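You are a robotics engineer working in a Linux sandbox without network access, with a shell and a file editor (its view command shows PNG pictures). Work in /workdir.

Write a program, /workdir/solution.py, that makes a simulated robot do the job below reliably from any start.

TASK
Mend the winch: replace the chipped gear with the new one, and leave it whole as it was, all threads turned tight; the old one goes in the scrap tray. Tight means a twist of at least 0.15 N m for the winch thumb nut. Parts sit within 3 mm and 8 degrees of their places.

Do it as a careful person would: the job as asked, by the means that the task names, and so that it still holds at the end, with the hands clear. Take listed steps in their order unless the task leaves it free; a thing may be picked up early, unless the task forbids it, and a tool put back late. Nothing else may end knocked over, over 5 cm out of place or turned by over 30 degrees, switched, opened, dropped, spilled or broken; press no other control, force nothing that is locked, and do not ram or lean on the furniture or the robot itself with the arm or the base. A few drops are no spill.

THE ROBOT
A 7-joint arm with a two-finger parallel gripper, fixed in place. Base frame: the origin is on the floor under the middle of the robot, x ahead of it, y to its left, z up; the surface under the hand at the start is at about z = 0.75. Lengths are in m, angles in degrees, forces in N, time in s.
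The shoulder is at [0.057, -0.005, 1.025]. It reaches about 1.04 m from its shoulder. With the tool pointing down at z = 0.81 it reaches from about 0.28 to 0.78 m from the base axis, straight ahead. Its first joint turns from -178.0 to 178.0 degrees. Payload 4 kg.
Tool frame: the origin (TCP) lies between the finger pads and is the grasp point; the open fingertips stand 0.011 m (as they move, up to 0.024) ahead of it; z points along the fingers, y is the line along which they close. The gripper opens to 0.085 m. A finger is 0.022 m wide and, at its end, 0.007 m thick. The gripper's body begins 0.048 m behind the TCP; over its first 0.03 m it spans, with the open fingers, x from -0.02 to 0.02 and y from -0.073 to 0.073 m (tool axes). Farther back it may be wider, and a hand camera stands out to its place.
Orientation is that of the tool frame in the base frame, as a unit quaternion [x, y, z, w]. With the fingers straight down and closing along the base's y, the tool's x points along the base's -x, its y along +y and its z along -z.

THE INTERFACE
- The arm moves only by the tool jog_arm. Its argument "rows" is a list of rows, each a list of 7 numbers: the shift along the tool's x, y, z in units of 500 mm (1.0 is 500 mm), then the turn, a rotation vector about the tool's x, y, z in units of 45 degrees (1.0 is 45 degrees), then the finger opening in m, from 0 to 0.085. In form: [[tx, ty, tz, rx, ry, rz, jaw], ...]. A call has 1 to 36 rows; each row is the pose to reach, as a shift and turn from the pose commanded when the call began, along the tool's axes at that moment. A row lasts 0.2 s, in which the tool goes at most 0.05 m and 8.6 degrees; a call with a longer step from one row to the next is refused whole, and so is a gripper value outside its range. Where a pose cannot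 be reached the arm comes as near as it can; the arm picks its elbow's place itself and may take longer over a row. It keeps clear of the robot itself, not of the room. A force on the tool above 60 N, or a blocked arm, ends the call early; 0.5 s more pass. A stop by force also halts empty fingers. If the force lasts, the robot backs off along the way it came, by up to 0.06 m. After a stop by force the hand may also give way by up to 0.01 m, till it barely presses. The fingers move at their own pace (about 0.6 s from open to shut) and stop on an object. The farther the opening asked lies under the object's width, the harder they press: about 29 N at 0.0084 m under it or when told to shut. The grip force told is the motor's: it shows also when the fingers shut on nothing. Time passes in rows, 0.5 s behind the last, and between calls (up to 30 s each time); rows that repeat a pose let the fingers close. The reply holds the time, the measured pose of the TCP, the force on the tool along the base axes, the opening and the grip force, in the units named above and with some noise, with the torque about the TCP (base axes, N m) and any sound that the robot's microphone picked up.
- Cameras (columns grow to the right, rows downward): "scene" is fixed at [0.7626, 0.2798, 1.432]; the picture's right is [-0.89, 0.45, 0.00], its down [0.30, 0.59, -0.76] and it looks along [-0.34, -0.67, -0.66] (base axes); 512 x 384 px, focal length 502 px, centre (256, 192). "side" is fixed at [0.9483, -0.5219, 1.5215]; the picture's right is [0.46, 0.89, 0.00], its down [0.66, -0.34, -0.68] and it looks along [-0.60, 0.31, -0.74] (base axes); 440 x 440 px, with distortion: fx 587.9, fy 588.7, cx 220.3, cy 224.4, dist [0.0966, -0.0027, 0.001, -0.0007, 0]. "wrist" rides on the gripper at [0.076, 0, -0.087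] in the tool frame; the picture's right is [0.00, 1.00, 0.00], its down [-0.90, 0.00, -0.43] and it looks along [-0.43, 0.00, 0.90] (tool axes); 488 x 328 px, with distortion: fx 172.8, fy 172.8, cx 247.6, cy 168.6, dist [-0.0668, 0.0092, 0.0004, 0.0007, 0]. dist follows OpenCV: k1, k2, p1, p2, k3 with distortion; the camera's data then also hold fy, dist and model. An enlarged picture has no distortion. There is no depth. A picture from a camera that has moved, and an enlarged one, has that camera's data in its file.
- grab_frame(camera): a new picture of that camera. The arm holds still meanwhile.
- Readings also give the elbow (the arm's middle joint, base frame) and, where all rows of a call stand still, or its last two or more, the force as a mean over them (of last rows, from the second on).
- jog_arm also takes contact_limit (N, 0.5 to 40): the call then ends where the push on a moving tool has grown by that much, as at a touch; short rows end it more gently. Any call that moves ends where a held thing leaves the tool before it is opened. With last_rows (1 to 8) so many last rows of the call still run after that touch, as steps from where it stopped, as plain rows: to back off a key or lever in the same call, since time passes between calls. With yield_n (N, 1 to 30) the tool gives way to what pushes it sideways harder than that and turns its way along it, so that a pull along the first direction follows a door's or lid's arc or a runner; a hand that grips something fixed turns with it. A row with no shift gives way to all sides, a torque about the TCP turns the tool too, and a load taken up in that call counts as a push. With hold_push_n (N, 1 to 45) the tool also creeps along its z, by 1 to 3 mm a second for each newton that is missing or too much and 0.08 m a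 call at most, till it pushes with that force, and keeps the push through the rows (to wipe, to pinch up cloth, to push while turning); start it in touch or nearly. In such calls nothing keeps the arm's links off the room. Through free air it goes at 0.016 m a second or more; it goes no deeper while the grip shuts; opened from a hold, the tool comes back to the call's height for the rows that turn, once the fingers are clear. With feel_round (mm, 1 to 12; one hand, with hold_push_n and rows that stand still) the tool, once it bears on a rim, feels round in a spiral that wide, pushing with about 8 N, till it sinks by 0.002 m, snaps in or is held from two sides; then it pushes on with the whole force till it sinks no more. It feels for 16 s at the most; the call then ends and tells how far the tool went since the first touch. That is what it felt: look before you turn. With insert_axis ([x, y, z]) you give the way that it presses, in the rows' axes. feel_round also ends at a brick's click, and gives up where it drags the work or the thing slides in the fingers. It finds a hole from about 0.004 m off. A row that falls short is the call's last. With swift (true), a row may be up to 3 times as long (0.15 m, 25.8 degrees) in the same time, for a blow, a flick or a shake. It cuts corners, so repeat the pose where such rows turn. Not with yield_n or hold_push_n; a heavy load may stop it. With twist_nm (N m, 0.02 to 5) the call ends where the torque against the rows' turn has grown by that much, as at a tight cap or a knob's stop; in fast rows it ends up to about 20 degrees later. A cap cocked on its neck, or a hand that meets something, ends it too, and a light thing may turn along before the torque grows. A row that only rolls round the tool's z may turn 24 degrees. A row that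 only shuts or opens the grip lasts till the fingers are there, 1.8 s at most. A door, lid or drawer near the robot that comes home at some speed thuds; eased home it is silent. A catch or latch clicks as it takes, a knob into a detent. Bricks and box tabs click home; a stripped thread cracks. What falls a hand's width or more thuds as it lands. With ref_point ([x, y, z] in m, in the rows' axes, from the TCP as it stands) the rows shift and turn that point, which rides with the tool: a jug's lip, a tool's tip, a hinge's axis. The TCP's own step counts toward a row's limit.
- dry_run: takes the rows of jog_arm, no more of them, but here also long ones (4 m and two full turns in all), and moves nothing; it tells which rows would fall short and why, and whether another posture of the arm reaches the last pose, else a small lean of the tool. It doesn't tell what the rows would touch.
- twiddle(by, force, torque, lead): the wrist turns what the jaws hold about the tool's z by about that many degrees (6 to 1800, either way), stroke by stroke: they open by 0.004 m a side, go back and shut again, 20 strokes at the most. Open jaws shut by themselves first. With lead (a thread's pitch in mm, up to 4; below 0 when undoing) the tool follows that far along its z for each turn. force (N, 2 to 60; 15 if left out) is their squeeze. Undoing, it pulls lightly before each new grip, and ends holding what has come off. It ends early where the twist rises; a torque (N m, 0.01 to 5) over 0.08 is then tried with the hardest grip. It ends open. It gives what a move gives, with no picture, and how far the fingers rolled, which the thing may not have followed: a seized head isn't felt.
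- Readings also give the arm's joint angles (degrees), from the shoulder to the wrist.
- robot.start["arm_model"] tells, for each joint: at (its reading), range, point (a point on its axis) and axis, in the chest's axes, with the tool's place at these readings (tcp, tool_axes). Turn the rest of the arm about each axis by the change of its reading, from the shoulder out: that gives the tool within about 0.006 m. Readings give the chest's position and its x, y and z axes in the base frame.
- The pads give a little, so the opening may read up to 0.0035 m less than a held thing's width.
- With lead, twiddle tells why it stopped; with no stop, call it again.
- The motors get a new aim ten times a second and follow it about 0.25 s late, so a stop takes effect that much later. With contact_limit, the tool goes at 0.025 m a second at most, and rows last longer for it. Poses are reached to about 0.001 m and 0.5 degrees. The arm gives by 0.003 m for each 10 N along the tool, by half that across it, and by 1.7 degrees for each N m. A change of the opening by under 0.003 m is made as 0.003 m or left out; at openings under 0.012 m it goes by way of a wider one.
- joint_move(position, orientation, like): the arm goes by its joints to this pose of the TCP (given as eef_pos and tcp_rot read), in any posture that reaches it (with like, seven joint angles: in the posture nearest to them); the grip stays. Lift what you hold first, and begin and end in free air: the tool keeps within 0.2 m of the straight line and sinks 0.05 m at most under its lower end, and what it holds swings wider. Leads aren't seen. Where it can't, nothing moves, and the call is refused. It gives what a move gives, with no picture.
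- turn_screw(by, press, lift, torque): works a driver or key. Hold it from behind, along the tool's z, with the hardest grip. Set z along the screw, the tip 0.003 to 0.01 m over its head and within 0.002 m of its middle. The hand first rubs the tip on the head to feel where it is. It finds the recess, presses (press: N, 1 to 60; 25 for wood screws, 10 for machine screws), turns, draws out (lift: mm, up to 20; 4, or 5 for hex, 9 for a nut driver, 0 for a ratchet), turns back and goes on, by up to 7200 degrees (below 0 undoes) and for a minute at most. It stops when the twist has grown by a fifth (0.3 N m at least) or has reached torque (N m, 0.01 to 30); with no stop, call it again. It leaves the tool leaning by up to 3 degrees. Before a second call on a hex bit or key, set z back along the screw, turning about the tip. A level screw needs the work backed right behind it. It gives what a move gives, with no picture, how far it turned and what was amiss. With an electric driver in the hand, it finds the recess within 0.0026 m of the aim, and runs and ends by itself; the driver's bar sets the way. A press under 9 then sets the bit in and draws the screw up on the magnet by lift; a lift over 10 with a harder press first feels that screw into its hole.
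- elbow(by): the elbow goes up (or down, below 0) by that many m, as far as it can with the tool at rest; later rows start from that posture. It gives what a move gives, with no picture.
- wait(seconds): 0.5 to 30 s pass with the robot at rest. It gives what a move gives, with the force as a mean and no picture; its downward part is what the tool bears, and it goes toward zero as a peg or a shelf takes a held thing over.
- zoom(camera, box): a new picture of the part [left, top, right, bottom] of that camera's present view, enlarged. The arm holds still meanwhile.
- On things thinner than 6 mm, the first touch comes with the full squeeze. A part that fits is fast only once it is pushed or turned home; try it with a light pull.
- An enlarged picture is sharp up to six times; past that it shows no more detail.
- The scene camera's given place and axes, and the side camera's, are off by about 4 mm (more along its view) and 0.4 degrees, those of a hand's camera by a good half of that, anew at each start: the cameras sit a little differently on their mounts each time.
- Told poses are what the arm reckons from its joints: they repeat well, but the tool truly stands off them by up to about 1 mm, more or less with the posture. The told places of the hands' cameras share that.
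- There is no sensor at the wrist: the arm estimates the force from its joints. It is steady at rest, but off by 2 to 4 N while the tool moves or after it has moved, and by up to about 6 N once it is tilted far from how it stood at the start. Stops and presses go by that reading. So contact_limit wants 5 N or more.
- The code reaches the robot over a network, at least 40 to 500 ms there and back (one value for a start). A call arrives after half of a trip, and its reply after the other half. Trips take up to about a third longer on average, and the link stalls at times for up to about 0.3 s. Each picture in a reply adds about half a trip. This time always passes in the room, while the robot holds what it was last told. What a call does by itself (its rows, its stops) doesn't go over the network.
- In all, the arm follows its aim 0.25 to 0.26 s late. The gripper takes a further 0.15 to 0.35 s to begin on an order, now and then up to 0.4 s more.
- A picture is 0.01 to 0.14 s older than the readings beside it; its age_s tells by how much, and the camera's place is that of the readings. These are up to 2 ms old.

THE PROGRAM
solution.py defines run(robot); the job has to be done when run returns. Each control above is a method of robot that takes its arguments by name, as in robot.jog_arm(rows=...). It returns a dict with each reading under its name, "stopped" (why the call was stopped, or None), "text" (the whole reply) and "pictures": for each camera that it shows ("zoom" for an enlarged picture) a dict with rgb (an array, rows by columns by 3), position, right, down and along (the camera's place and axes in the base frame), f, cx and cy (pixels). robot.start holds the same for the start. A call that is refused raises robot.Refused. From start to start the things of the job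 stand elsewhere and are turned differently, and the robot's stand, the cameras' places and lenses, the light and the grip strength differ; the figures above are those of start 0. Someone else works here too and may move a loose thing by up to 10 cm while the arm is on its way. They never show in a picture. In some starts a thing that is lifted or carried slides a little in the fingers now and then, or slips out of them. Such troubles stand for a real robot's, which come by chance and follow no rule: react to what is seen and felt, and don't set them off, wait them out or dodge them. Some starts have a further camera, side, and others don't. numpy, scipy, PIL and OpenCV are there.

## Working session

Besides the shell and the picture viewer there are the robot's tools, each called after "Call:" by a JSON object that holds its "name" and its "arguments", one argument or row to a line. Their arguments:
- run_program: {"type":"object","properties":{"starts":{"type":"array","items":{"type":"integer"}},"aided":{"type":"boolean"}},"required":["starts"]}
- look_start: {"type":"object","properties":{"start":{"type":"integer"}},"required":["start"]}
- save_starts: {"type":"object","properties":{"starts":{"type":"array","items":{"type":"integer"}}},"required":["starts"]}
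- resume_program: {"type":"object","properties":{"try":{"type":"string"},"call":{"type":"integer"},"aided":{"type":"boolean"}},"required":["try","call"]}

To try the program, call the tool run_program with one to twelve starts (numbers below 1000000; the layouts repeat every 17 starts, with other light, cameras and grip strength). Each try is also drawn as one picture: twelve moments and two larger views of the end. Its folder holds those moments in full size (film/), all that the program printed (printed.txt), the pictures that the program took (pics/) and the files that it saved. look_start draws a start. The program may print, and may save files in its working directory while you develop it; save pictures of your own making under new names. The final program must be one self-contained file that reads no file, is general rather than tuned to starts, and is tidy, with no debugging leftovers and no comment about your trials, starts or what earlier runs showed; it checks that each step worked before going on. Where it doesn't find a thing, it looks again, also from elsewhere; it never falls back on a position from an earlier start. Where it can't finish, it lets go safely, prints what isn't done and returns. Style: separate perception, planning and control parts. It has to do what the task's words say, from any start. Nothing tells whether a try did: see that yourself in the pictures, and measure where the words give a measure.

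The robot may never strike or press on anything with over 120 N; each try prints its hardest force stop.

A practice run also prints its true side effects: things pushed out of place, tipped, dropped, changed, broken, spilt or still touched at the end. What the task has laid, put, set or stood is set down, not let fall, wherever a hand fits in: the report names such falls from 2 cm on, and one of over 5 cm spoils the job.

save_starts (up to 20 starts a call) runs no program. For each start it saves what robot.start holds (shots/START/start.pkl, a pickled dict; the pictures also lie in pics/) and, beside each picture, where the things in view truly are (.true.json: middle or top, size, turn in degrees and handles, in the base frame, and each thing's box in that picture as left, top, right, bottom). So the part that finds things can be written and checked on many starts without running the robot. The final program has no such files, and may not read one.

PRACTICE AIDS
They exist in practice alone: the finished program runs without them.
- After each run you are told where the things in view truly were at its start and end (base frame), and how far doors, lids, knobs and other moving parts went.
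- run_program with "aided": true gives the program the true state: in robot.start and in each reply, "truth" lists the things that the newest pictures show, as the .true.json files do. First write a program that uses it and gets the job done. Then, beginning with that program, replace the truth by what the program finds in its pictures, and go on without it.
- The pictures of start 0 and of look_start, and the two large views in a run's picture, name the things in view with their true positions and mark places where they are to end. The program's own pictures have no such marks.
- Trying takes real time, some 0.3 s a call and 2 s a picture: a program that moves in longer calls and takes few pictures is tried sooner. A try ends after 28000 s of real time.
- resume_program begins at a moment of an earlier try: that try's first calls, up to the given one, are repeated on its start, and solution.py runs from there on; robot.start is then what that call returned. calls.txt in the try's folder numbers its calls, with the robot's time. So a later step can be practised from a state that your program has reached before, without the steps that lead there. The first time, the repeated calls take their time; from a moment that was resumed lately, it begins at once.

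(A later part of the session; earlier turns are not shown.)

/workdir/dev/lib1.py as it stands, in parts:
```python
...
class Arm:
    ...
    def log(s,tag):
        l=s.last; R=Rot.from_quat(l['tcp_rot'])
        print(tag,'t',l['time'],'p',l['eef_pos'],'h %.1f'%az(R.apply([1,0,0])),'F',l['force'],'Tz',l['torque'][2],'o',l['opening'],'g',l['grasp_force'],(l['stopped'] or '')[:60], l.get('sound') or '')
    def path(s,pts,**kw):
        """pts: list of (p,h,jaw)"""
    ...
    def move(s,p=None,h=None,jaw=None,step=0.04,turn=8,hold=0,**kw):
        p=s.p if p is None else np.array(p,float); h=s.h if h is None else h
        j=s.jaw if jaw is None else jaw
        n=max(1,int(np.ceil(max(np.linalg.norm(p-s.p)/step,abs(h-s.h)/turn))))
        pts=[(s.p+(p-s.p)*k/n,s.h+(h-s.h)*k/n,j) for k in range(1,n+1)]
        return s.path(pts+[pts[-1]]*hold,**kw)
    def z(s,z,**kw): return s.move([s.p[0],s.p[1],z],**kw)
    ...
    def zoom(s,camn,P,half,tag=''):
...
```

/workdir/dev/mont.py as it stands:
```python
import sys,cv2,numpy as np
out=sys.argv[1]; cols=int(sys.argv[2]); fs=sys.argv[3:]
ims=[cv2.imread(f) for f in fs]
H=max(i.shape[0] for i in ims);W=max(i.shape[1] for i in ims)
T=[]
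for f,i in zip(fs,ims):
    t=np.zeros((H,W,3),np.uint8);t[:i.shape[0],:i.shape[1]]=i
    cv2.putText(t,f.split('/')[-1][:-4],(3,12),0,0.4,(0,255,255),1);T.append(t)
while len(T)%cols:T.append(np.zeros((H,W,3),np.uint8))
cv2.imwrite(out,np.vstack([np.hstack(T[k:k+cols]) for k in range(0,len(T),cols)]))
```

Call:
{"name": "resume_program", "arguments": {
  "try": "006_start4",
  "call": 137,
  "aided": true
}}

```text
start 4: the program ran to its end; ended at 326 s after 50 calls; force stops 0; side effects: none; picture: runs/007_start4/film.png
truly, at the start (base frame, m): new gear middle [0.384, -0.369, 0.764], turned 148.0 degrees; drum gear middle [0.218, -0.495, 0.8], turned 180.0 degrees; bridge bar middle [0.242, -0.495, 0.821], turned 180.0 degrees; winch thumb nut middle [0.314, -0.495, 0.833], turned 180.0 degrees; winch thumb nut middle [0.17, -0.495, 0.833], turned 180.0 degrees; chipped gear middle [0.254, -0.495, 0.8], turned 180.0 degrees; scrap tray top [0.162, -0.382, 0.754], turned 171.0 degrees; scrap tray middle [0.162, -0.382, 0.762], turned 171.0 degrees; dynamo crank middle [0.336, -0.607, 0.818], turned to 0.0 degrees (shut 0.0, open 360.0); hand dynamo middle [0.37, -0.61, 0.773], turned 175.0 degrees; propeller middle [0.221, -0.739, 0.81], turned -172.0 degrees; fan switch middle [0.127, -0.763, 0.776], turned to -14.0 degrees (shut -14.0, open 14.0)
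truly, at the end (base frame, m): new gear middle [0.384, -0.369, 0.764], turned 148.0 degrees; drum gear middle [0.259, -0.591, 0.765], turned 180.0 degrees; bridge bar middle [0.159, -0.61, 0.755], turned 180.0 degrees; winch thumb nut middle [0.29, -0.385, 0.757], turned -102.0 degrees; winch thumb nut middle [0.06, -0.52, 0.757], turned -75.0 degrees; chipped gear middle [0.161, -0.383, 0.768], turned 180.0 degrees; scrap tray top [0.162, -0.382, 0.754], turned 171.0 degrees; scrap tray middle [0.162, -0.382, 0.762], turned 171.0 degrees; dynamo crank middle [0.336, -0.607, 0.818], turned to 0.0 degrees (shut 0.0, open 360.0); hand dynamo middle [0.37, -0.61, 0.773], turned 175.0 degrees; propeller middle [0.221, -0.739, 0.81], turned -172.0 degrees; fan switch middle [0.127, -0.763, 0.776], turned to -14.0 degrees (shut -14.0, open 14.0); battery fan model middle [0.185, -0.785, 0.786], turned -172.0 degrees; plywood board middle [0.62, -0.4, 0.754], turned 166.0 degrees; round motor middle [-0.067, -0.696, 0.756], turned 180.0 degrees; large pulley middle [-0.095, -0.665, 0.751], turned 167.0 degrees
truly, parts that move: dynamo crank turns from 0 (shut) to 360 (open) degrees: 0 at the start, 0 to 0 on the way, 0 at the end; fan switch turns from -14 (shut) to 14 (open) degrees: -14 at the start, -14 to -14 on the way, -14 at the end; fan second spring slides from 0 (shut) to 9 (open) mm: 8.4 at the start, 8.4 to 8.4 on the way, 8.4 at the end
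settled 2 t 278.2 p [0.2178, -0.4942, 0.831] h 0.0 F [0.0, -4.3, -0.8] Tz 0.02 o 0.0405 g 0.0  
drum grip t 279.8 p [0.2178, -0.4944, 0.8311] h -0.1 F [0.5, -4.9, -0.7] Tz 0.03 o 0.024 g 34.0  
drum lift t 283.6 p [0.2183, -0.4947, 0.876] h 0.0 F [-0.4, -2.8, -1.5] Tz -0.14 o 0.024 g 33.8  
   truth drum gear [0.218, -0.495, 0.846] 180.0 1
   truth chipped gear [0.254, -0.495, 0.8] 180.0 0
[0.883, 0.0, 0.0, 0.469] [ 0.         -0.82854399 -0.55992397]
put t 297.0 p [0.2598, -0.5901, 0.7955] h -0.2 F [-0.4, -1.1, 0.6] Tz 0.2 o 0.024 g 33.5 stopped in row 7: the force on the tool changed by as much a 
   truth drum gear [0.259, -0.591, 0.765] 180.0 2
settled 2 t 308.3 p [0.2544, -0.4951, 0.831] h 0.2 F [0.6, -2.9, -2.1] Tz -0.04 o 0.0297 g 0.1  
yellow grip t 309.4 p [0.2543, -0.4951, 0.831] h 0.2 F [0.7, -2.9, -2.1] Tz -0.04 o 0.0121 g 33.4  
lift t 313.1 p [0.2544, -0.4945, 0.8762] h 0.2 F [0.1, -2.9, -1.3] Tz 0.02 o 0.0121 g 34.2  
   truth chipped gear [0.254, -0.495, 0.845] 180.0 0
put t 318.6 p [0.1612, -0.3827, 0.7989] h 0.2 F [0.6, -3.7, 0.3] Tz 0.01 o 0.0121 g 33.9 stopped in row 7: the force on the tool changed by as much a 
   truth chipped gear [0.161, -0.383, 0.768] 180.0 0
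```

```bash
cd /workdir; d=$(ls -d runs/* | tail -1); python3 dev/mont.py v/m.png 3 $(ls $d/pics/*zoom*.png | tail -11)
```

```text
(no output)
```

View /workdir/v/m.png

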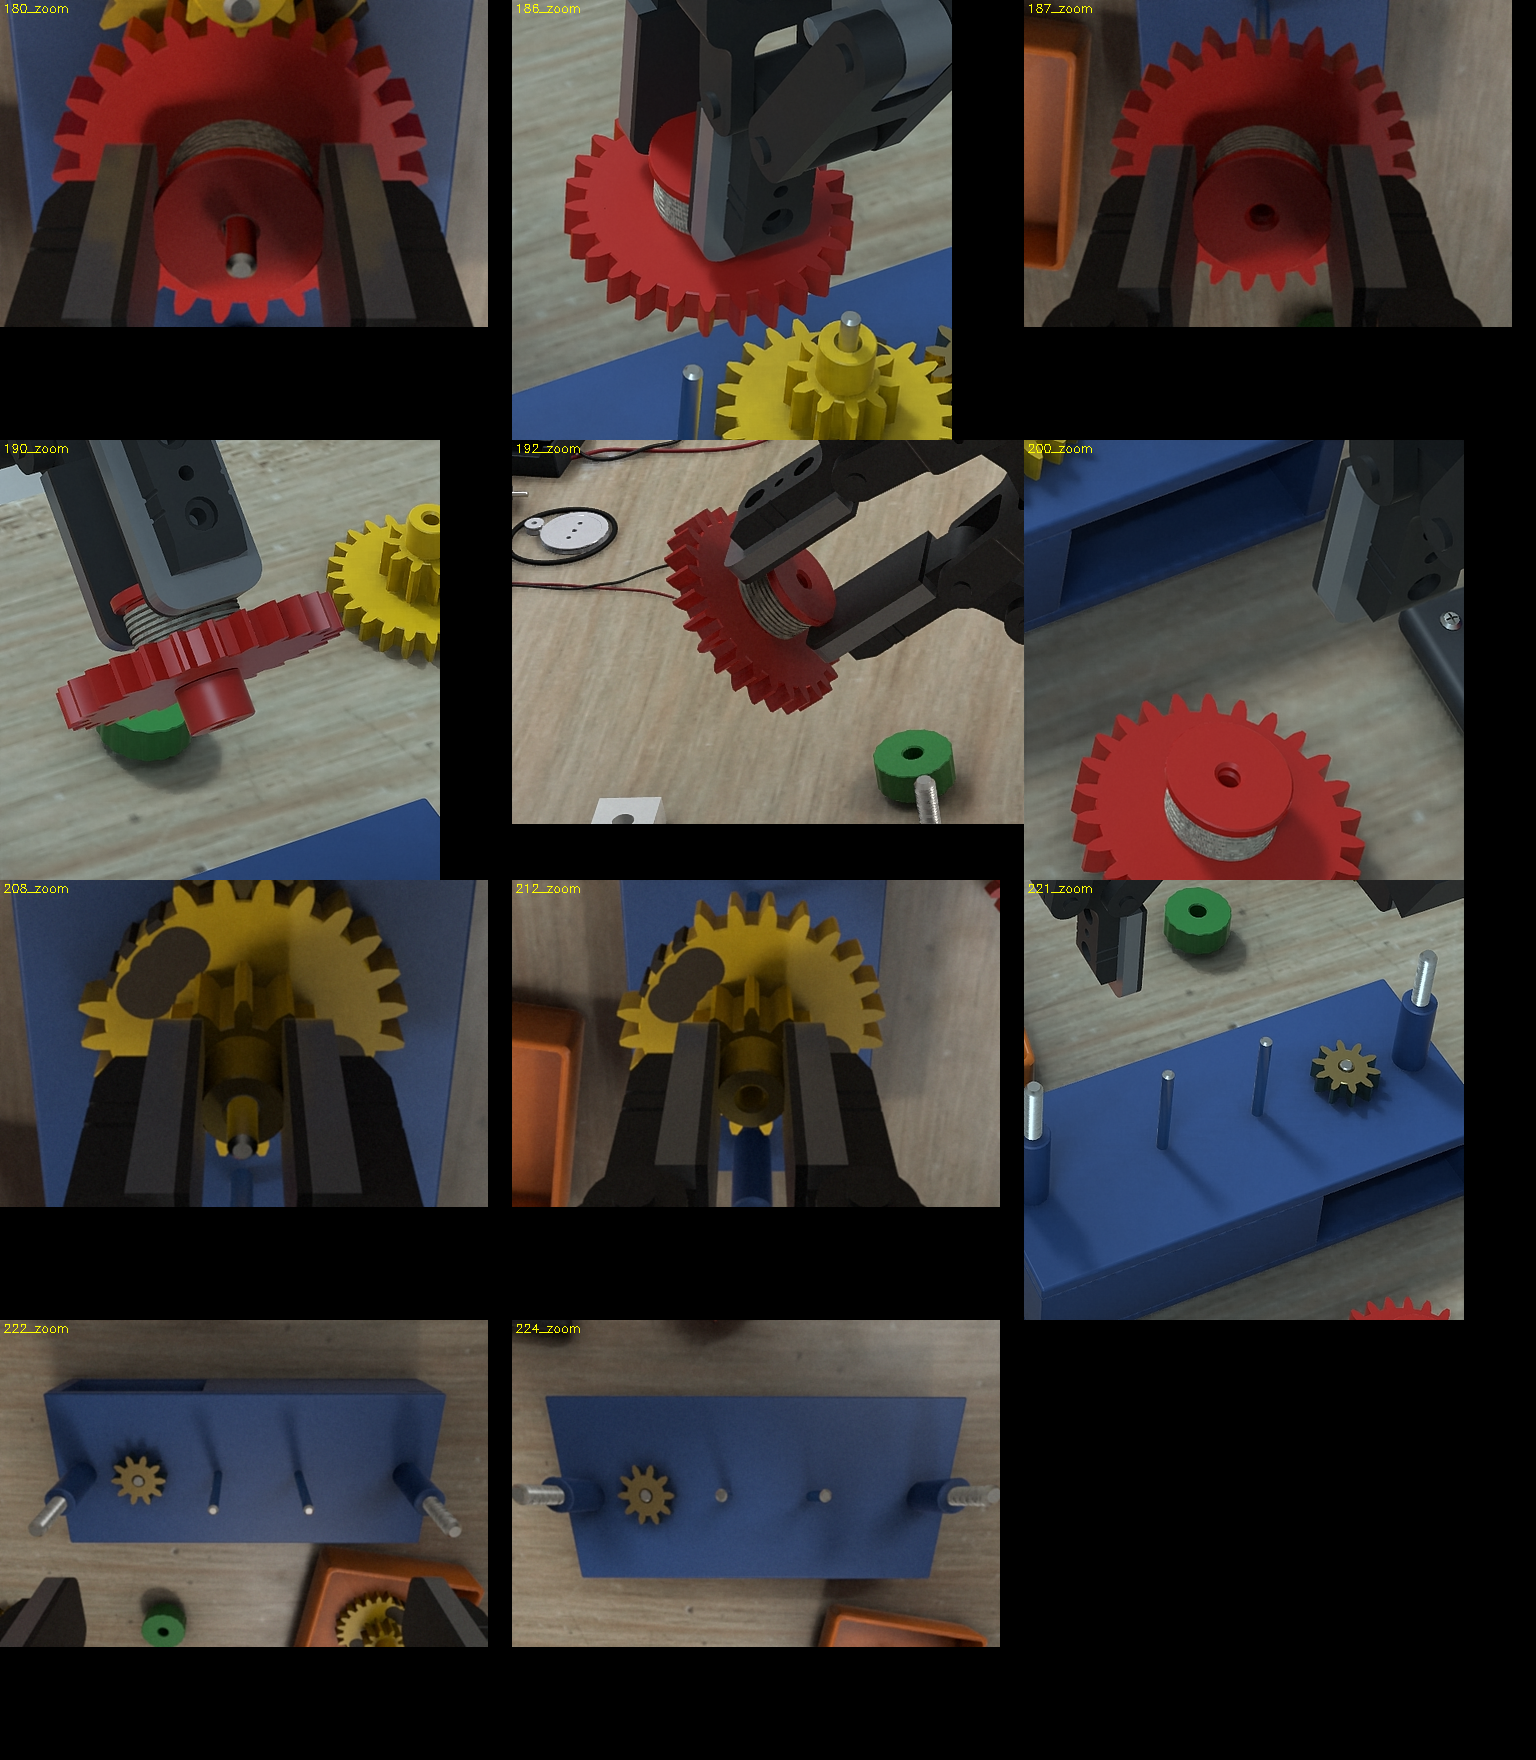

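```bash
cd /workdir; tail -1 runs/007_start4/calls.txt; cat dev/lib1.py > solution.py; cat >> solution.py <<'EOF'
def run(robot):
    a=Arm(robot)
    def view(P,h,back,dz,half,tag):
        P=np.array(P); d=np.array([np.cos(np.radians(h)),np.sin(np.radians(h)),0])
        p=P-d*back+[0,0,dz]
        a.z(max(a.p[2],0.88,p[2])); a.move([p[0],p[1],a.p[2]],h); a.move(p,hold=2)
        a.zoom('wrist',P,half,tag); a.shots[-1]=a.shots[-1]+(a.last,)
    c=[0.242,-0.495,0.80]
    for h,back,dz,half in ((-90,0.076,0.09,105),(-90,0.0,0.07,105),(0,0.076,0.09,130),(0,0.02,0.09,130),(90,0.076,0.09,105),(-180,0.076,0.09,130),(-180,0.02,0.09,130),(-90,0.06,0.2,70)):
        view(c,h,back,dz,half,'winch')
    for P,tag,half in (([0.384,-0.369,0.765],'new',55),([0.259,-0.591,0.765],'drum',55),([0.29,-0.385,0.76],'nut',41)):
        for h,back,dz in ((-90,0.076,0.09),(0,0.076,0.09),(0,0.0,0.06),(-150,-0.02,0.06)):
            if tag=='drum': dz=0.11
            view(P,h,back,dz,half,tag)
    for h,back,dz in ((-90,0.076,0.11),(-90,0.0,0.11),(0,0.04,0.11)):
        view([0.159,-0.61,0.76],h,back,dz,100,'bar')
    view([0.162,-0.382,0.76],-90,0.076,0.11,90,'tray')
    a.z(0.9); a.zoom('side',[0.384,-0.369,0.765],37,'x')
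EOF
```

```text
187 325.6 s zoom
```

Call:
{"name": "resume_program", "arguments": {
  "try": "007_start4",
  "call": 187,
  "aided": true
}}

```text
start 4: the program ran to its end; ended at 439 s after 100 calls; force stops 0; side effects: none; picture: runs/008_start4/film.png
truly, at the start (base frame, m): new gear middle [0.384, -0.369, 0.764], turned 148.0 degrees; drum gear middle [0.218, -0.495, 0.8], turned 180.0 degrees; bridge bar middle [0.242, -0.495, 0.821], turned 180.0 degrees; winch thumb nut middle [0.314, -0.495, 0.833], turned 180.0 degrees; winch thumb nut middle [0.17, -0.495, 0.833], turned 180.0 degrees; chipped gear middle [0.254, -0.495, 0.8], turned 180.0 degrees; scrap tray top [0.162, -0.382, 0.754], turned 171.0 degrees; scrap tray middle [0.162, -0.382, 0.762], turned 171.0 degrees; dynamo crank middle [0.336, -0.607, 0.818], turned to 0.0 degrees (shut 0.0, open 360.0); hand dynamo middle [0.37, -0.61, 0.773], turned 175.0 degrees; propeller middle [0.221, -0.739, 0.81], turned -172.0 degrees; fan switch middle [0.127, -0.763, 0.776], turned to -14.0 degrees (shut -14.0, open 14.0)
truly, at the end (base frame, m): new gear middle [0.384, -0.369, 0.764], turned 148.0 degrees; drum gear middle [0.259, -0.591, 0.765], turned 180.0 degrees; bridge bar middle [0.159, -0.61, 0.755], turned 180.0 degrees; winch thumb nut middle [0.29, -0.385, 0.757], turned -102.0 degrees; winch thumb nut middle [0.06, -0.52, 0.757], turned -75.0 degrees; chipped gear middle [0.161, -0.383, 0.768], turned 180.0 degrees; scrap tray top [0.162, -0.382, 0.754], turned 171.0 degrees; scrap tray middle [0.162, -0.382, 0.762], turned 171.0 degrees; dynamo crank middle [0.336, -0.607, 0.818], turned to 0.0 degrees (shut 0.0, open 360.0); hand dynamo middle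 [0.37, -0.61, 0.773], turned 175.0 degrees; propeller middle [0.221, -0.739, 0.81], turned -172.0 degrees
truly, parts that move: dynamo crank turns from 0 (shut) to 360 (open) degrees: 0 at the start, 0 to 0 on the way, 0 at the end; fan switch turns from -14 (shut) to 14 (open) degrees: -14 at the start, -14 to -14 on the way, -14 at the end
```

```bash
cd /workdir; d=$(ls -d runs/* | tail -1); ls $d; python3 dev/mont.py v/m.png 4 $(ls $d/pics/*zoom*.png | tail -25 | head -24)
```

```text
calls.txt
film
film.png
pics
printed.txt
shots.pkl
solution.py
```

View /workdir/v/m.png

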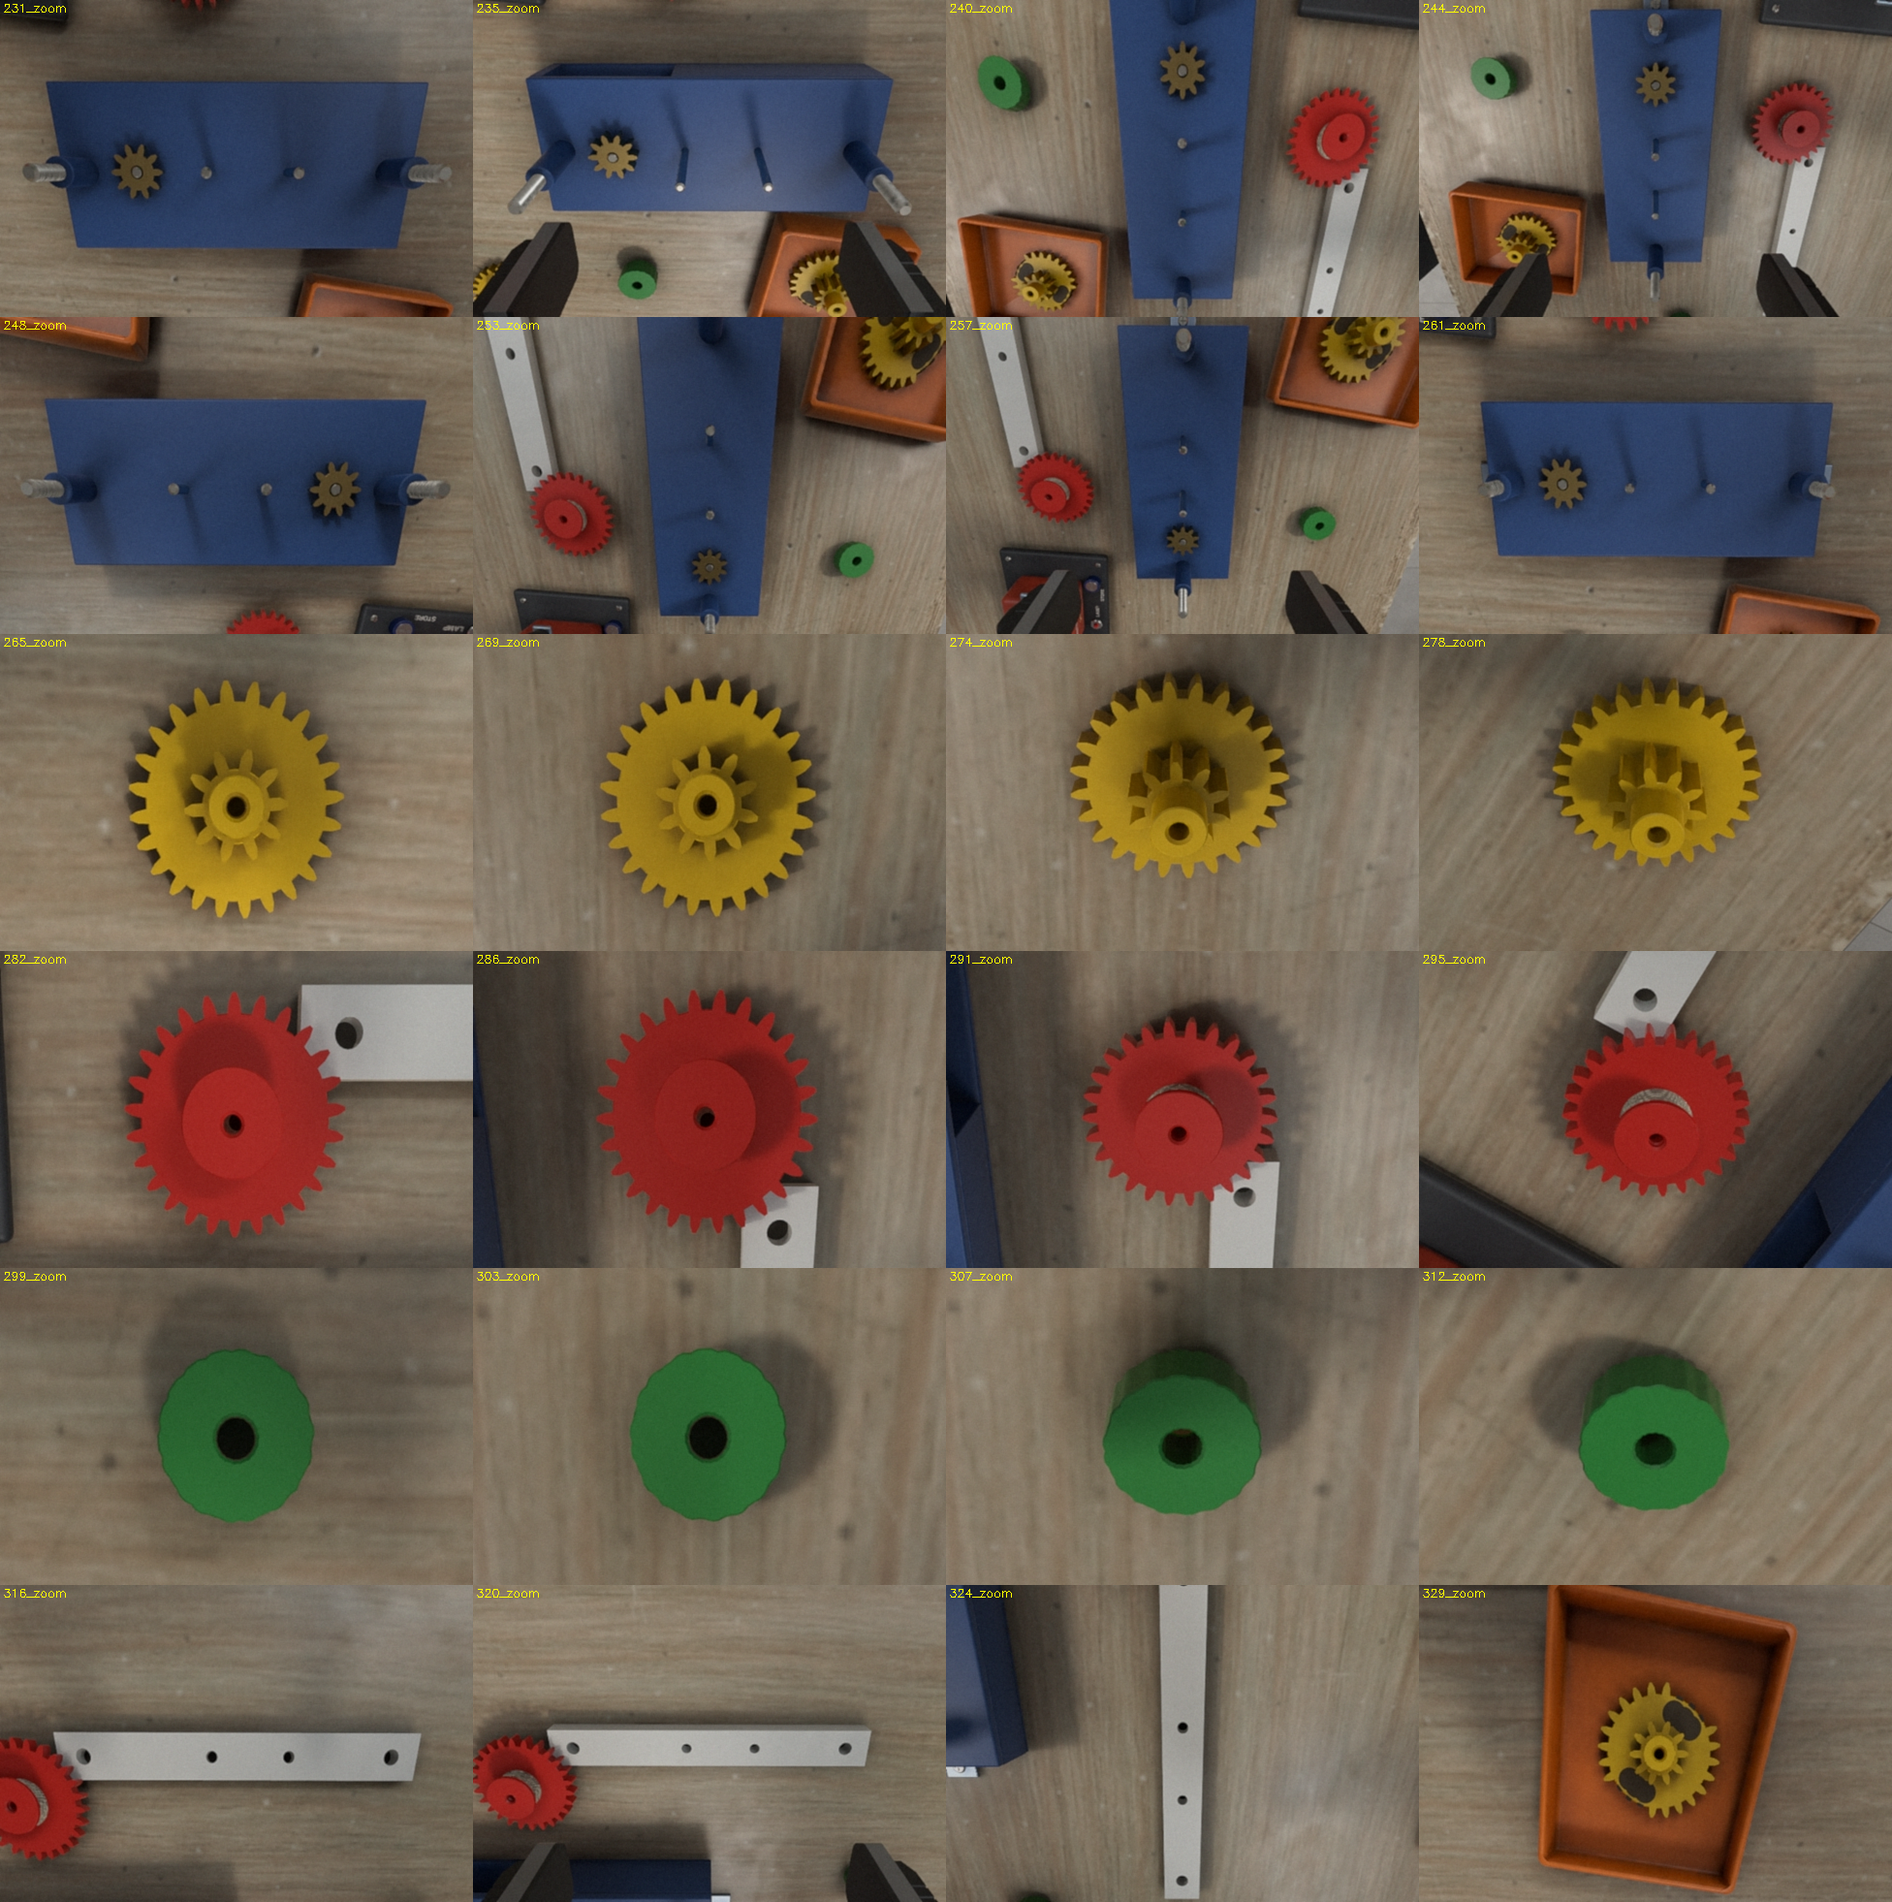

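```bash
cd /workdir; cat > dev/vis0.py <<'EOF'
import numpy as np, cv2
from scipy.spatial.transform import Rotation as Rot
from scipy.optimize import least_squares
MM=0.001
class Pose:
    def __init__(s,p=(0,0,0),R=None): s.p=np.array(p,float); s.R=np.eye(3) if R is None else np.array(R,float)
    @staticmethod
    def flat(p,yaw): return Pose(p,Rot.from_euler('z',yaw,degrees=True).as_matrix())
    def __mul__(s,o): return Pose(s.p+s.R@o.p,s.R@o.R)
    def inv(s): return Pose(-s.R.T@s.p,s.R.T)
    def __call__(s,P): return np.asarray(P)@s.R.T+s.p
    def nudged(s,d): return Pose(s.p+d[:3],Rot.from_rotvec(d[3:]).as_matrix()@s.R)
    @property
    def yaw(s): return np.degrees(np.arctan2(s.R[1,0]-s.R[0,1],s.R[0,0]+s.R[1,1]))
    @property
    def tilt(s): return np.degrees(np.arccos(np.clip(s.R[2,2],-1,1)))
class View:
    def __init__(s,pic,mount=None):
        s.rgb=pic['rgb']; s.f=pic['f']; s.fy=pic.get('fy',s.f); s.c=np.array([pic['cx'],pic['cy']])-0.5
        R=np.array([pic['right'],pic['down'],pic['along']]).T
        s.told=Pose(pic['position'],Rot.from_matrix(R).as_matrix()); s.pose=s.told if mount is None else s.told*mount
        x=cv2.GaussianBlur(s.rgb.astype(np.float32),(0,0),0.8); l=np.log(x+12)
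        m=l.mean(2,keepdims=True); s.feat=np.ascontiguousarray(l-0.4*m)
    def project(s,P,pose=None):
        q=(pose or s.pose).inv()(P); return q[...,:2]/q[...,2:]*[s.f,s.fy]+s.c
    def ortho(s,P,half,res):
        g=np.arange(-half,half,res); X,Y=np.meshgrid(g+P[0],-g+P[1])
        uv=s.project(np.stack([X,Y,np.full_like(X,P[2])],-1)).astype(np.float32)
        return cv2.remap(s.rgb,uv[...,0],uv[...,1],cv2.INTER_CUBIC)
def circle(r,c=(0,0),n=72):
    a=np.arange(n)*2*np.pi/n; return np.c_[np.cos(a),np.sin(a)]*r+c
def rect(l,w,c=(0,0)): return np.array([[1,1],[-1,1],[-1,-1],[1,-1]])*[l/2,w/2]+c
def gear(n,prof):
    r,w=np.array(prof).T; a=np.arcsin(w/r); a=np.r_[-a,a[::-1]]; r=np.r_[r,r[::-1]]
    A=(np.arange(n)[:,None]*2*np.pi/n+a).ravel(); R=np.tile(r,n)
    return np.c_[R*np.cos(A),R*np.sin(A)]
def along(poly,n):
    d=np.roll(poly,-1,0)-poly; L=np.linalg.norm(d,axis=1); S=np.r_[0,np.cumsum(L)]
    t=(np.arange(n)+0.37)*S[-1]/n; i=np.searchsorted(S,t)-1
    T=d[i]/L[i,None]; return poly[i]+T*(t-S[i])[:,None],T
class Model:
    """layers: (outline mm, z0, z1, n samples); marks: (outline,z,n)"""
    def __init__(s,layers,marks=()):
        P=[];T=[];G=[]; s.layers=layers
        k=0
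        for o,z0,z1,n in layers:
            if n:
                p,t=along(o,n)
                for z in (z1,z0): P.append(np.c_[p,np.full(n,z)]);T.append(np.c_[t,np.zeros(n)]);G.append(np.full(n,k));k+=1
        for o,z,n in marks:
            p,t=along(o,n); P.append(np.c_[p,np.full(n,z)]);T.append(np.c_[t,np.zeros(n)]);G.append(np.full(n,k));k+=1
        s.P=np.vstack(P)*MM;s.T=np.vstack(T);s.G=np.concatenate(G); s.masks=None
    def hides(s,P,eye):
        if s.masks is None:
            s.masks=[]
            for o,z0,z1,n in s.layers:
                lo=o.min(0)-1; sz=((o.max(0)+1-lo)*5).astype(int); m=np.zeros(sz[::-1],np.uint8)
                cv2.fillPoly(m,[np.round((o-lo)*5*16).astype(np.int32)],1,shift=4); s.masks.append((lo,cv2.erode(m,np.ones((3,3)))))
        P=P/MM; d=eye/MM-P; hid=np.zeros(len(P),bool)
        for (o,z0,z1,n),(lo,m) in zip(s.layers,s.masks):
            ta=(z0+0.1-P[:,2])/d[:,2];tb=(z1-0.1-P[:,2])/d[:,2]
            t0=np.maximum(np.minimum(ta,tb),0);t1=np.maximum(ta,tb)
            t=t0[:,None]+(t1-t0)[:,None]*np.linspace(0,1,10)
            q=np.round((P[:,None,:2]+t[...,None]*d[:,None,:2]-lo)*5).astype(int)
            hid|=(t1>0)&m[np.clip(q[...,1],0,m.shape[0]-1),np.clip(q[...,0],0,m.shape[1]-1)].any(1)
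        return hid
def match(view,model,pose,reach,cam=None,extra=None):
    cam=cam or view.pose
    vis=~model.hides(model.P,pose.inv()(cam.p))
    P=pose(model.P); u=view.project(P,cam); t=view.project(P+model.T@pose.R.T*1e-4,cam)-u
    H,W=view.rgb.shape[:2]
    vis&=(u[:,0]>3)&(u[:,0]<W-4)&(u[:,1]>3)&(u[:,1]<H-4)
    if extra is not None: vis&=~extra(P,cam.p)
    i=np.flatnonzero(vis); u=u[i]; t=t[i]/np.linalg.norm(t[i],axis=1,keepdims=True); n=np.c_[t[:,1],-t[:,0]]
    k=np.arange(-reach-1,reach+1.01,0.5); S=(u[:,None]+k[:,None]*n[:,None]).astype(np.float32)
    prof=cv2.remap(view.feat,S[...,0],S[...,1],cv2.INTER_CUBIC,borderMode=cv2.BORDER_REPLICATE)
    g=np.linalg.norm(prof[:,2:]-prof[:,:-2],axis=2); k=k[1:-1]
    peak=(g[:,1:-1]>=g[:,:-2])&(g[:,1:-1]>g[:,2:])
    sc=np.where(peak,np.minimum(g[:,1:-1],0.25)*np.exp(-0.5*(k[1:-1]/(0.7*reach))**2),0)
    j=sc.argmax(1)+1; r=np.arange(len(j)); a,b,c=g[r,j-1],g[r,j],g[r,j+1]
    off=k[j]+0.25*(a-c)/np.minimum(a-2*b+c,-1e-6)
    w=np.where(sc.max(1)>0,np.clip((b-0.02)/0.08,0,1),0); off=np.where(w>0,off,0)
    return i,u+off[:,None]*n,n,w,off
def draw(view,model,pose,cam=None,z=2,extra=None):
    i,q,n,w,off=match(view,model,pose,3,cam,extra)
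    im=cv2.resize(view.rgb,None,fx=z,fy=z,interpolation=cv2.INTER_CUBIC)[...,::-1].copy()
    u=view.project(pose(model.P[i]),cam)
    for p,ww,o in zip(u,w,off): cv2.circle(im,tuple(np.round(((p+0.5)*z-0.5)*16).astype(int)),12,(255,255,0) if ww>0.3 and abs(o)<1 else (255,0,255),-1,shift=4,lineType=cv2.LINE_AA)
    return im
EOF
cat > dev/t1.py <<'EOF'
import sys; sys.path.insert(0,'dev')
from vis0 import *; import pickle
S=pickle.load(open('runs/008_start4/shots.pkl','rb'))
V=[(s[0],View(s[2]['pictures']['zoom'])) for s in S if s[1]=='wrist']
pickle.dump(V,open('dev/V.pkl','wb'))
ims=[V[7][1].ortho([0.242,-0.495,0.785],0.1,0.0002)[270:730]]
cv2.imwrite('v/a.png',ims[0][...,::-1])
ims=[V[8][1].ortho([0.384,-0.369,0.757],0.03,0.0001),V[12][1].ortho([0.259,-0.591,0.766],0.03,0.0001),V[0][1].ortho([0.288,-0.495,0.793],0.015,0.00005)]
cv2.imwrite('v/b.png',np.hstack(ims)[...,::-1])
EOF
python3 dev/t1.py; python3 dev/mont.py v/m.png 1 v/a.png v/b.png
```

```text
(no output)
```

View /workdir/v/m.png

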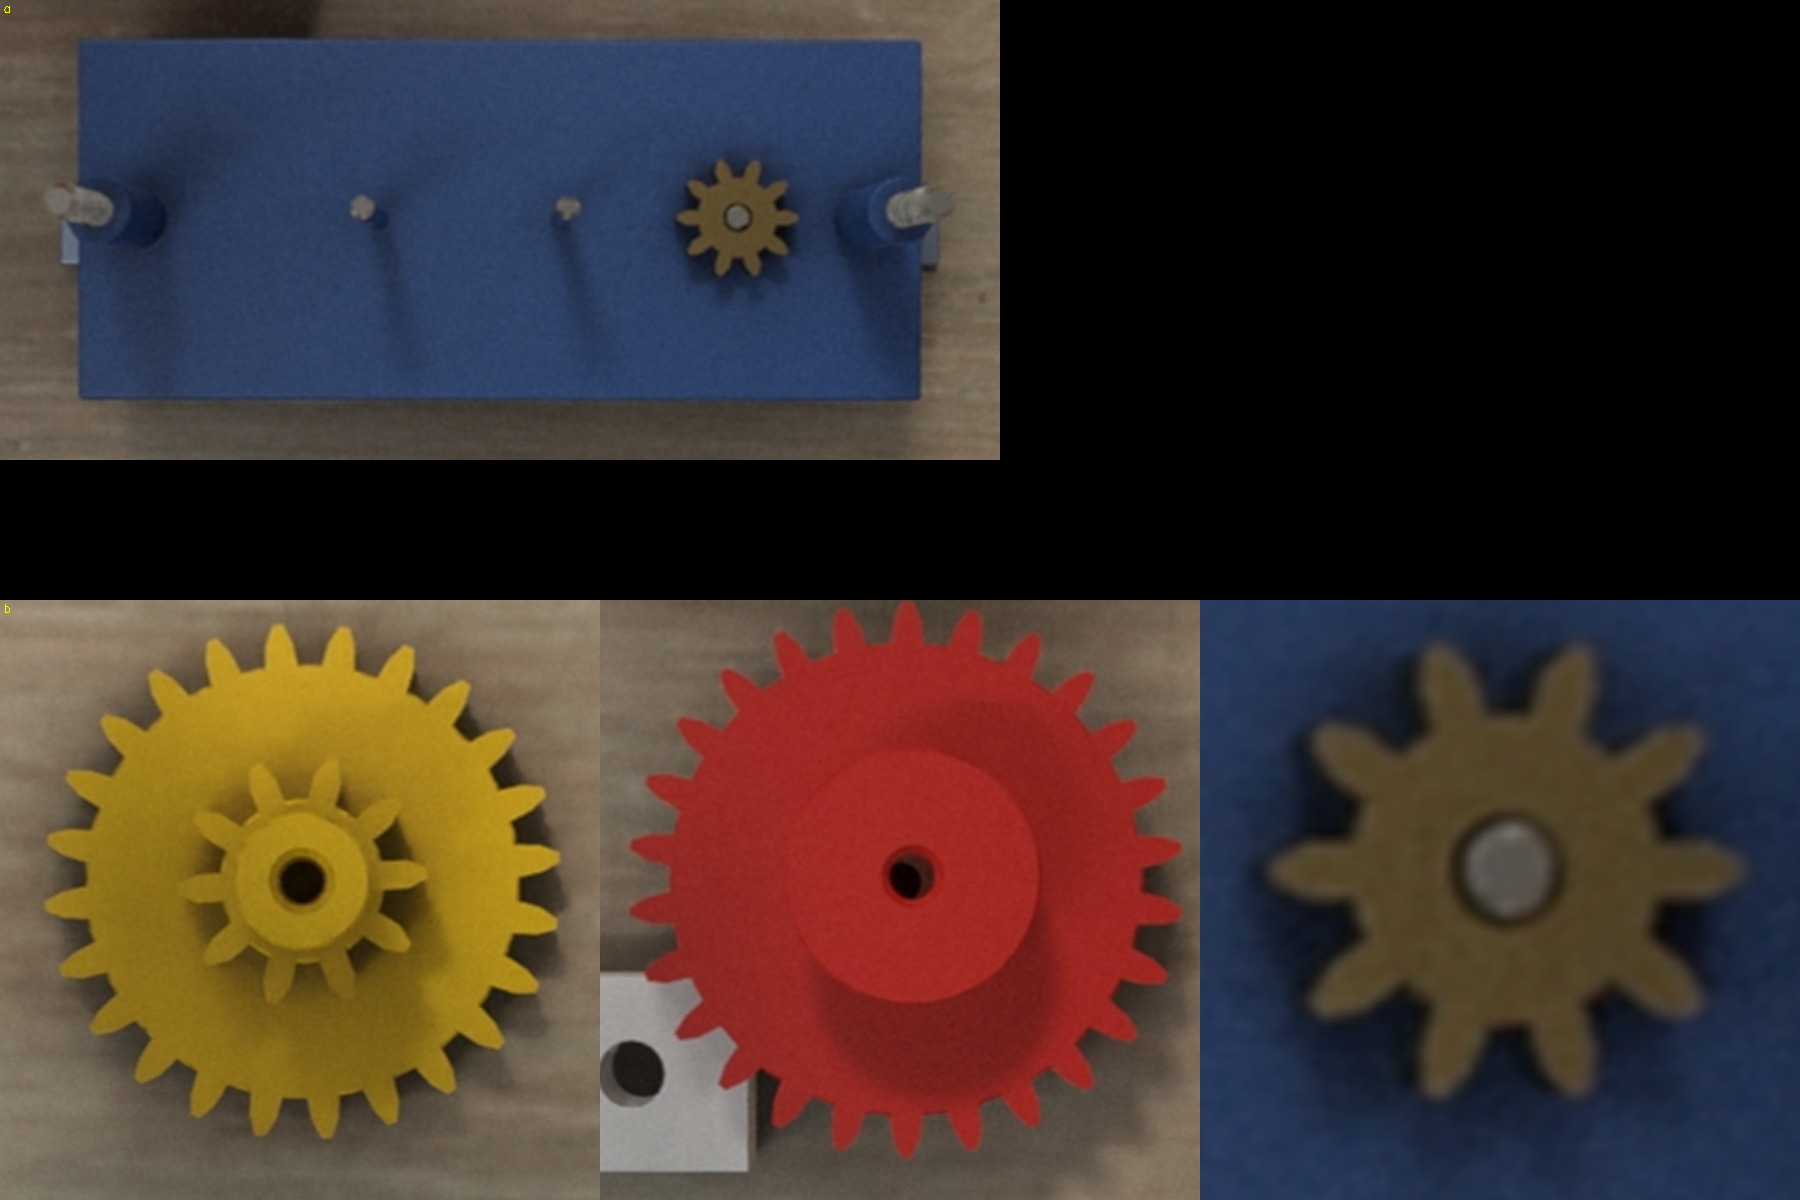

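```bash
cd /workdir; cat > dev/t2.py <<'EOF'
import sys; sys.path.insert(0,'dev')
from vis0 import *; import pickle
np.set_printoptions(precision=2,suppress=True,linewidth=150)
V=pickle.load(open('dev/V.pkl','rb'))
D=dict(bl=168,bw=72,bz=35,pz=43,px=46,pph=0,sz=73,sr=1.3,sx1=12,sx2=-24,stz=90,str=2.0,root=2.5,tip=1.6,w0=1.45,w1=1.2,w2=0.5,pw0=1.35,
  yz1=7,yz2=19,yz3=29,yr=6,ycs=2.9,yph=0,dz0=9,dz1=16,dz2=27,dz3=29,dr=12,dcs=2.9,nr=12.8,nz0=4,nz1=14,ncs=3.6,barl=168,barw=20,barz=10,h1=3.3,h2=2.4)
def tg(n,D,ph=0):
    o=gear(n,[(n-D['root'],D['w0'] if n>12 else D['pw0']),(n,D['w1']),(n+D['tip'],D['w2'])]); c,s=np.cos(np.radians(ph)),np.sin(np.radians(ph)); return o@np.array([[c,s],[-s,c]])
def mk(tag,D):
    if tag=='winch':
        L=[(rect(D['bl'],D['bw']),0,D['bz'],0),(tg(10,D,D['pph'])+[D['px'],0],36,D['pz'],0)]
        for x in (-72,72): L+=[(circle(6,(x,0)),35,66,0),(circle(3,(x,0)),66,D['stz']-1,0)]
        M=[(rect(D['bl'],D['bw']),D['bz'],240),(tg(10,D,D['pph'])+[D['px'],0],D['pz'],100)]
        for x in (D['sx1'],D['sx2']): M+=[(circle(D['sr'],(x,0)),D['sz'],16)]
        for x in (-72,72): M+=[(circle(D['str'],(x,0)),D['stz'],16)]
        return Model(L,M)
    if tag=='new': return Model([(tg(24,D,7.5),0,D['yz1'],300),(tg(10,D,D['yph']),D['yz1'],D['yz2'],120),(circle(D['yr']),D['yz2'],D['yz3'],50)],[(circle(D['ycs']),D['yz3'],30)])
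    if tag=='drum': return Model([(circle(6),0,D['dz0'],0),(tg(26,D),D['dz0'],D['dz1'],300),(circle(11),D['dz1'],D['dz2'],0),(circle(D['dr']),D['dz2'],D['dz3'],70)],[(circle(D['dcs']),D['dz3'],30)])
    if tag=='nut': return Model([(circle(6),0,D['nz0'],0),(circle(D['nr']),D['nz0'],D['nz1'],90)],[(circle(D['ncs']),D['nz1'],30)])
    if tag=='bar': return Model([(rect(D['barl'],D['barw']),0,D['barz'],200)],[(circle(r,(x,0)),D['barz'],24) for x,r in ((72,D['h1']),(-72,D['h1']),(12,D['h2']),(-24,D['h2']))])
V=[v for v in V if v[0]!='tray']
P0={'winch':Pose.flat([0.242,-0.495,0.75],0),'new':Pose.flat([0.384,-0.369,0.75],148),'drum':Pose.flat([0.2593,-0.591,0.75],90),'nut':Pose.flat([0.29,-0.385,0.75],0),'bar':Pose.flat([0.159,-0.61,0.75],0)}
tags=list(P0); mount=Pose(); per=np.zeros((len(V),3))
free=[]
for it,reach in enumerate([8,6,4,3,3,2,2,2,2]):
    if it==3: free=[k for k in D if k not in('bz','yz3','dz3','nz1','barz','dz2')]
    M={t:mk(t,D) for t in tags}
    obs=[match(v,M[t],P0[t].nudged(np.r_[per[k],0,0,0]),reach,v.told*mount) for k,(t,v) in enumerate(V)]
    def unpack(x):
        m=mount.nudged(x[:6]); P={t:P0[t].nudged(x[6+6*k:12+6*k]*(1 if t=='drum' else np.array([1,1,1,0,0,1]))) for k,t in enumerate(tags)}
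        o=6+6*len(tags); pv=per+x[o:o+3*len(V)].reshape(-1,3); o+=3*len(V)
        D2=dict(D); 
        for k,n in enumerate(free): D2[n]+=x[o+k]*1000
        return m,P,pv,D2
    cache={}
    def res(x):
        m,P,pv,D2=unpack(x); key=tuple(D2.values())
        if key not in cache: cache[key]={t:mk(t,D2) for t in tags}
        M2=cache[key]; out=[]
        for k,((t,v),(i,q,n,w,off)) in enumerate(zip(V,obs)):
            u=v.project(P[t](M2[t].P[i])+pv[k],v.told*m); out.append(((u-q)*n).sum(1)*w/(1+(off/(0.4*reach))**2))
        out.append(pv.ravel()/0.0003*2); out.append([(P['winch'].p[2]-0.75)*1e5]); out.append(x*1)
        return np.concatenate(out)
    x=np.zeros(6+6*len(tags)+3*len(V)+len(free)); r0=res(x)
    J=np.array([(res(x+np.eye(len(x))[k]*1e-6)-r0)/1e-6 for k in range(len(x))]).T
    x=np.linalg.lstsq(J,-r0,rcond=None)[0]
    mount,P0,per,D=unpack(x)
print('mount',mount.p*1000,np.degrees(Rot.from_matrix(mount.R).as_rotvec()))
for t in tags: print(t,P0[t].p*1000,round(P0[t].yaw,2),round(P0[t].tilt,2))
print({k:round(float(v),2) for k,v in D.items()})
print((per*1000).T)
pickle.dump((mount,P0,D),open('dev/fit.pkl','wb'))
M={t:mk(t,D) for t in tags}
ims=[draw(V[k][1],M[V[k][0]],P0[V[k][0]].nudged(np.r_[per[k],0,0,0]),V[k][1].told*mount) for k in (1,10,15,19)]
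cv2.imwrite('v/m.png',np.vstack([np.hstack([i[:650] for i in ims[:2]]),np.hstack([i[:650] for i in ims[2:]])]))
EOF
time python3 dev/t2.py
```

```text
mount [ 0.31 -1.3   1.81] [ 0.08 -0.06 -0.04]
winch [ 241.87 -494.3   750.  ] -0.13 0.0
new [ 383.71 -368.52  747.22] 148.03 0.0
drum [ 258.62 -590.27  745.84] 89.86 1.09
nut [ 290.25 -384.7   748.38] 5.9 0.0
bar [ 159.15 -609.6   749.43] -0.11 0.0
{'bl': 166.88, 'bw': 71.49, 'bz': 35.0, 'pz': 43.51, 'px': 45.85, 'pph': -0.01, 'sz': 71.26, 'sr': 2.15, 'sx1': 12.02, 'sx2': -23.82, 'stz': 88.06, 'str': 2.11, 'root': 2.12, 'tip': 1.77, 'w0': 1.69, 'w1': 1.44, 'w2': 0.55, 'pw0': 1.58, 'yz1': 6.83, 'yz2': 19.0, 'yz3': 29.0, 'yr': 6.0, 'ycs': 2.92, 'yph': 0.14, 'dz0': 10.19, 'dz1': 16.57, 'dz2': 27.0, 'dz3': 29.0, 'dr': 12.07, 'dcs': 2.59, 'nr': 12.84, 'nz0': 3.68, 'nz1': 14.0, 'ncs': 3.71, 'barl': 168.04, 'barw': 20.37, 'barz': 10.0, 'h1': 3.08, 'h2': 2.15}
[[-0.12 -0.11 -0.23  0.26  0.09  0.03  0.02  0.05  0.22  0.35 -0.41 -0.16  0.19  0.4  -0.41 -0.18 -0.1   0.08  0.04 -0.03 -0.03  0.1  -0.07]
 [ 0.18  0.02 -0.32 -0.26 -0.34  0.1   0.22  0.41 -0.48  0.45  0.28 -0.26 -0.52  0.4   0.24 -0.12  0.26 -0.27 -0.11  0.12  0.08  0.15 -0.23]
 [-0.08  0.07 -0.1  -0.04  0.17 -0.04 -0.17  0.19  0.01  0.04  0.11 -0.16  0.   -0.1   0.23 -0.13 -0.01  0.   -0.01  0.02  0.03 -0.04  0.01]]
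real	0m2.897s
user	0m3.941s
sys	0m0.192s
```

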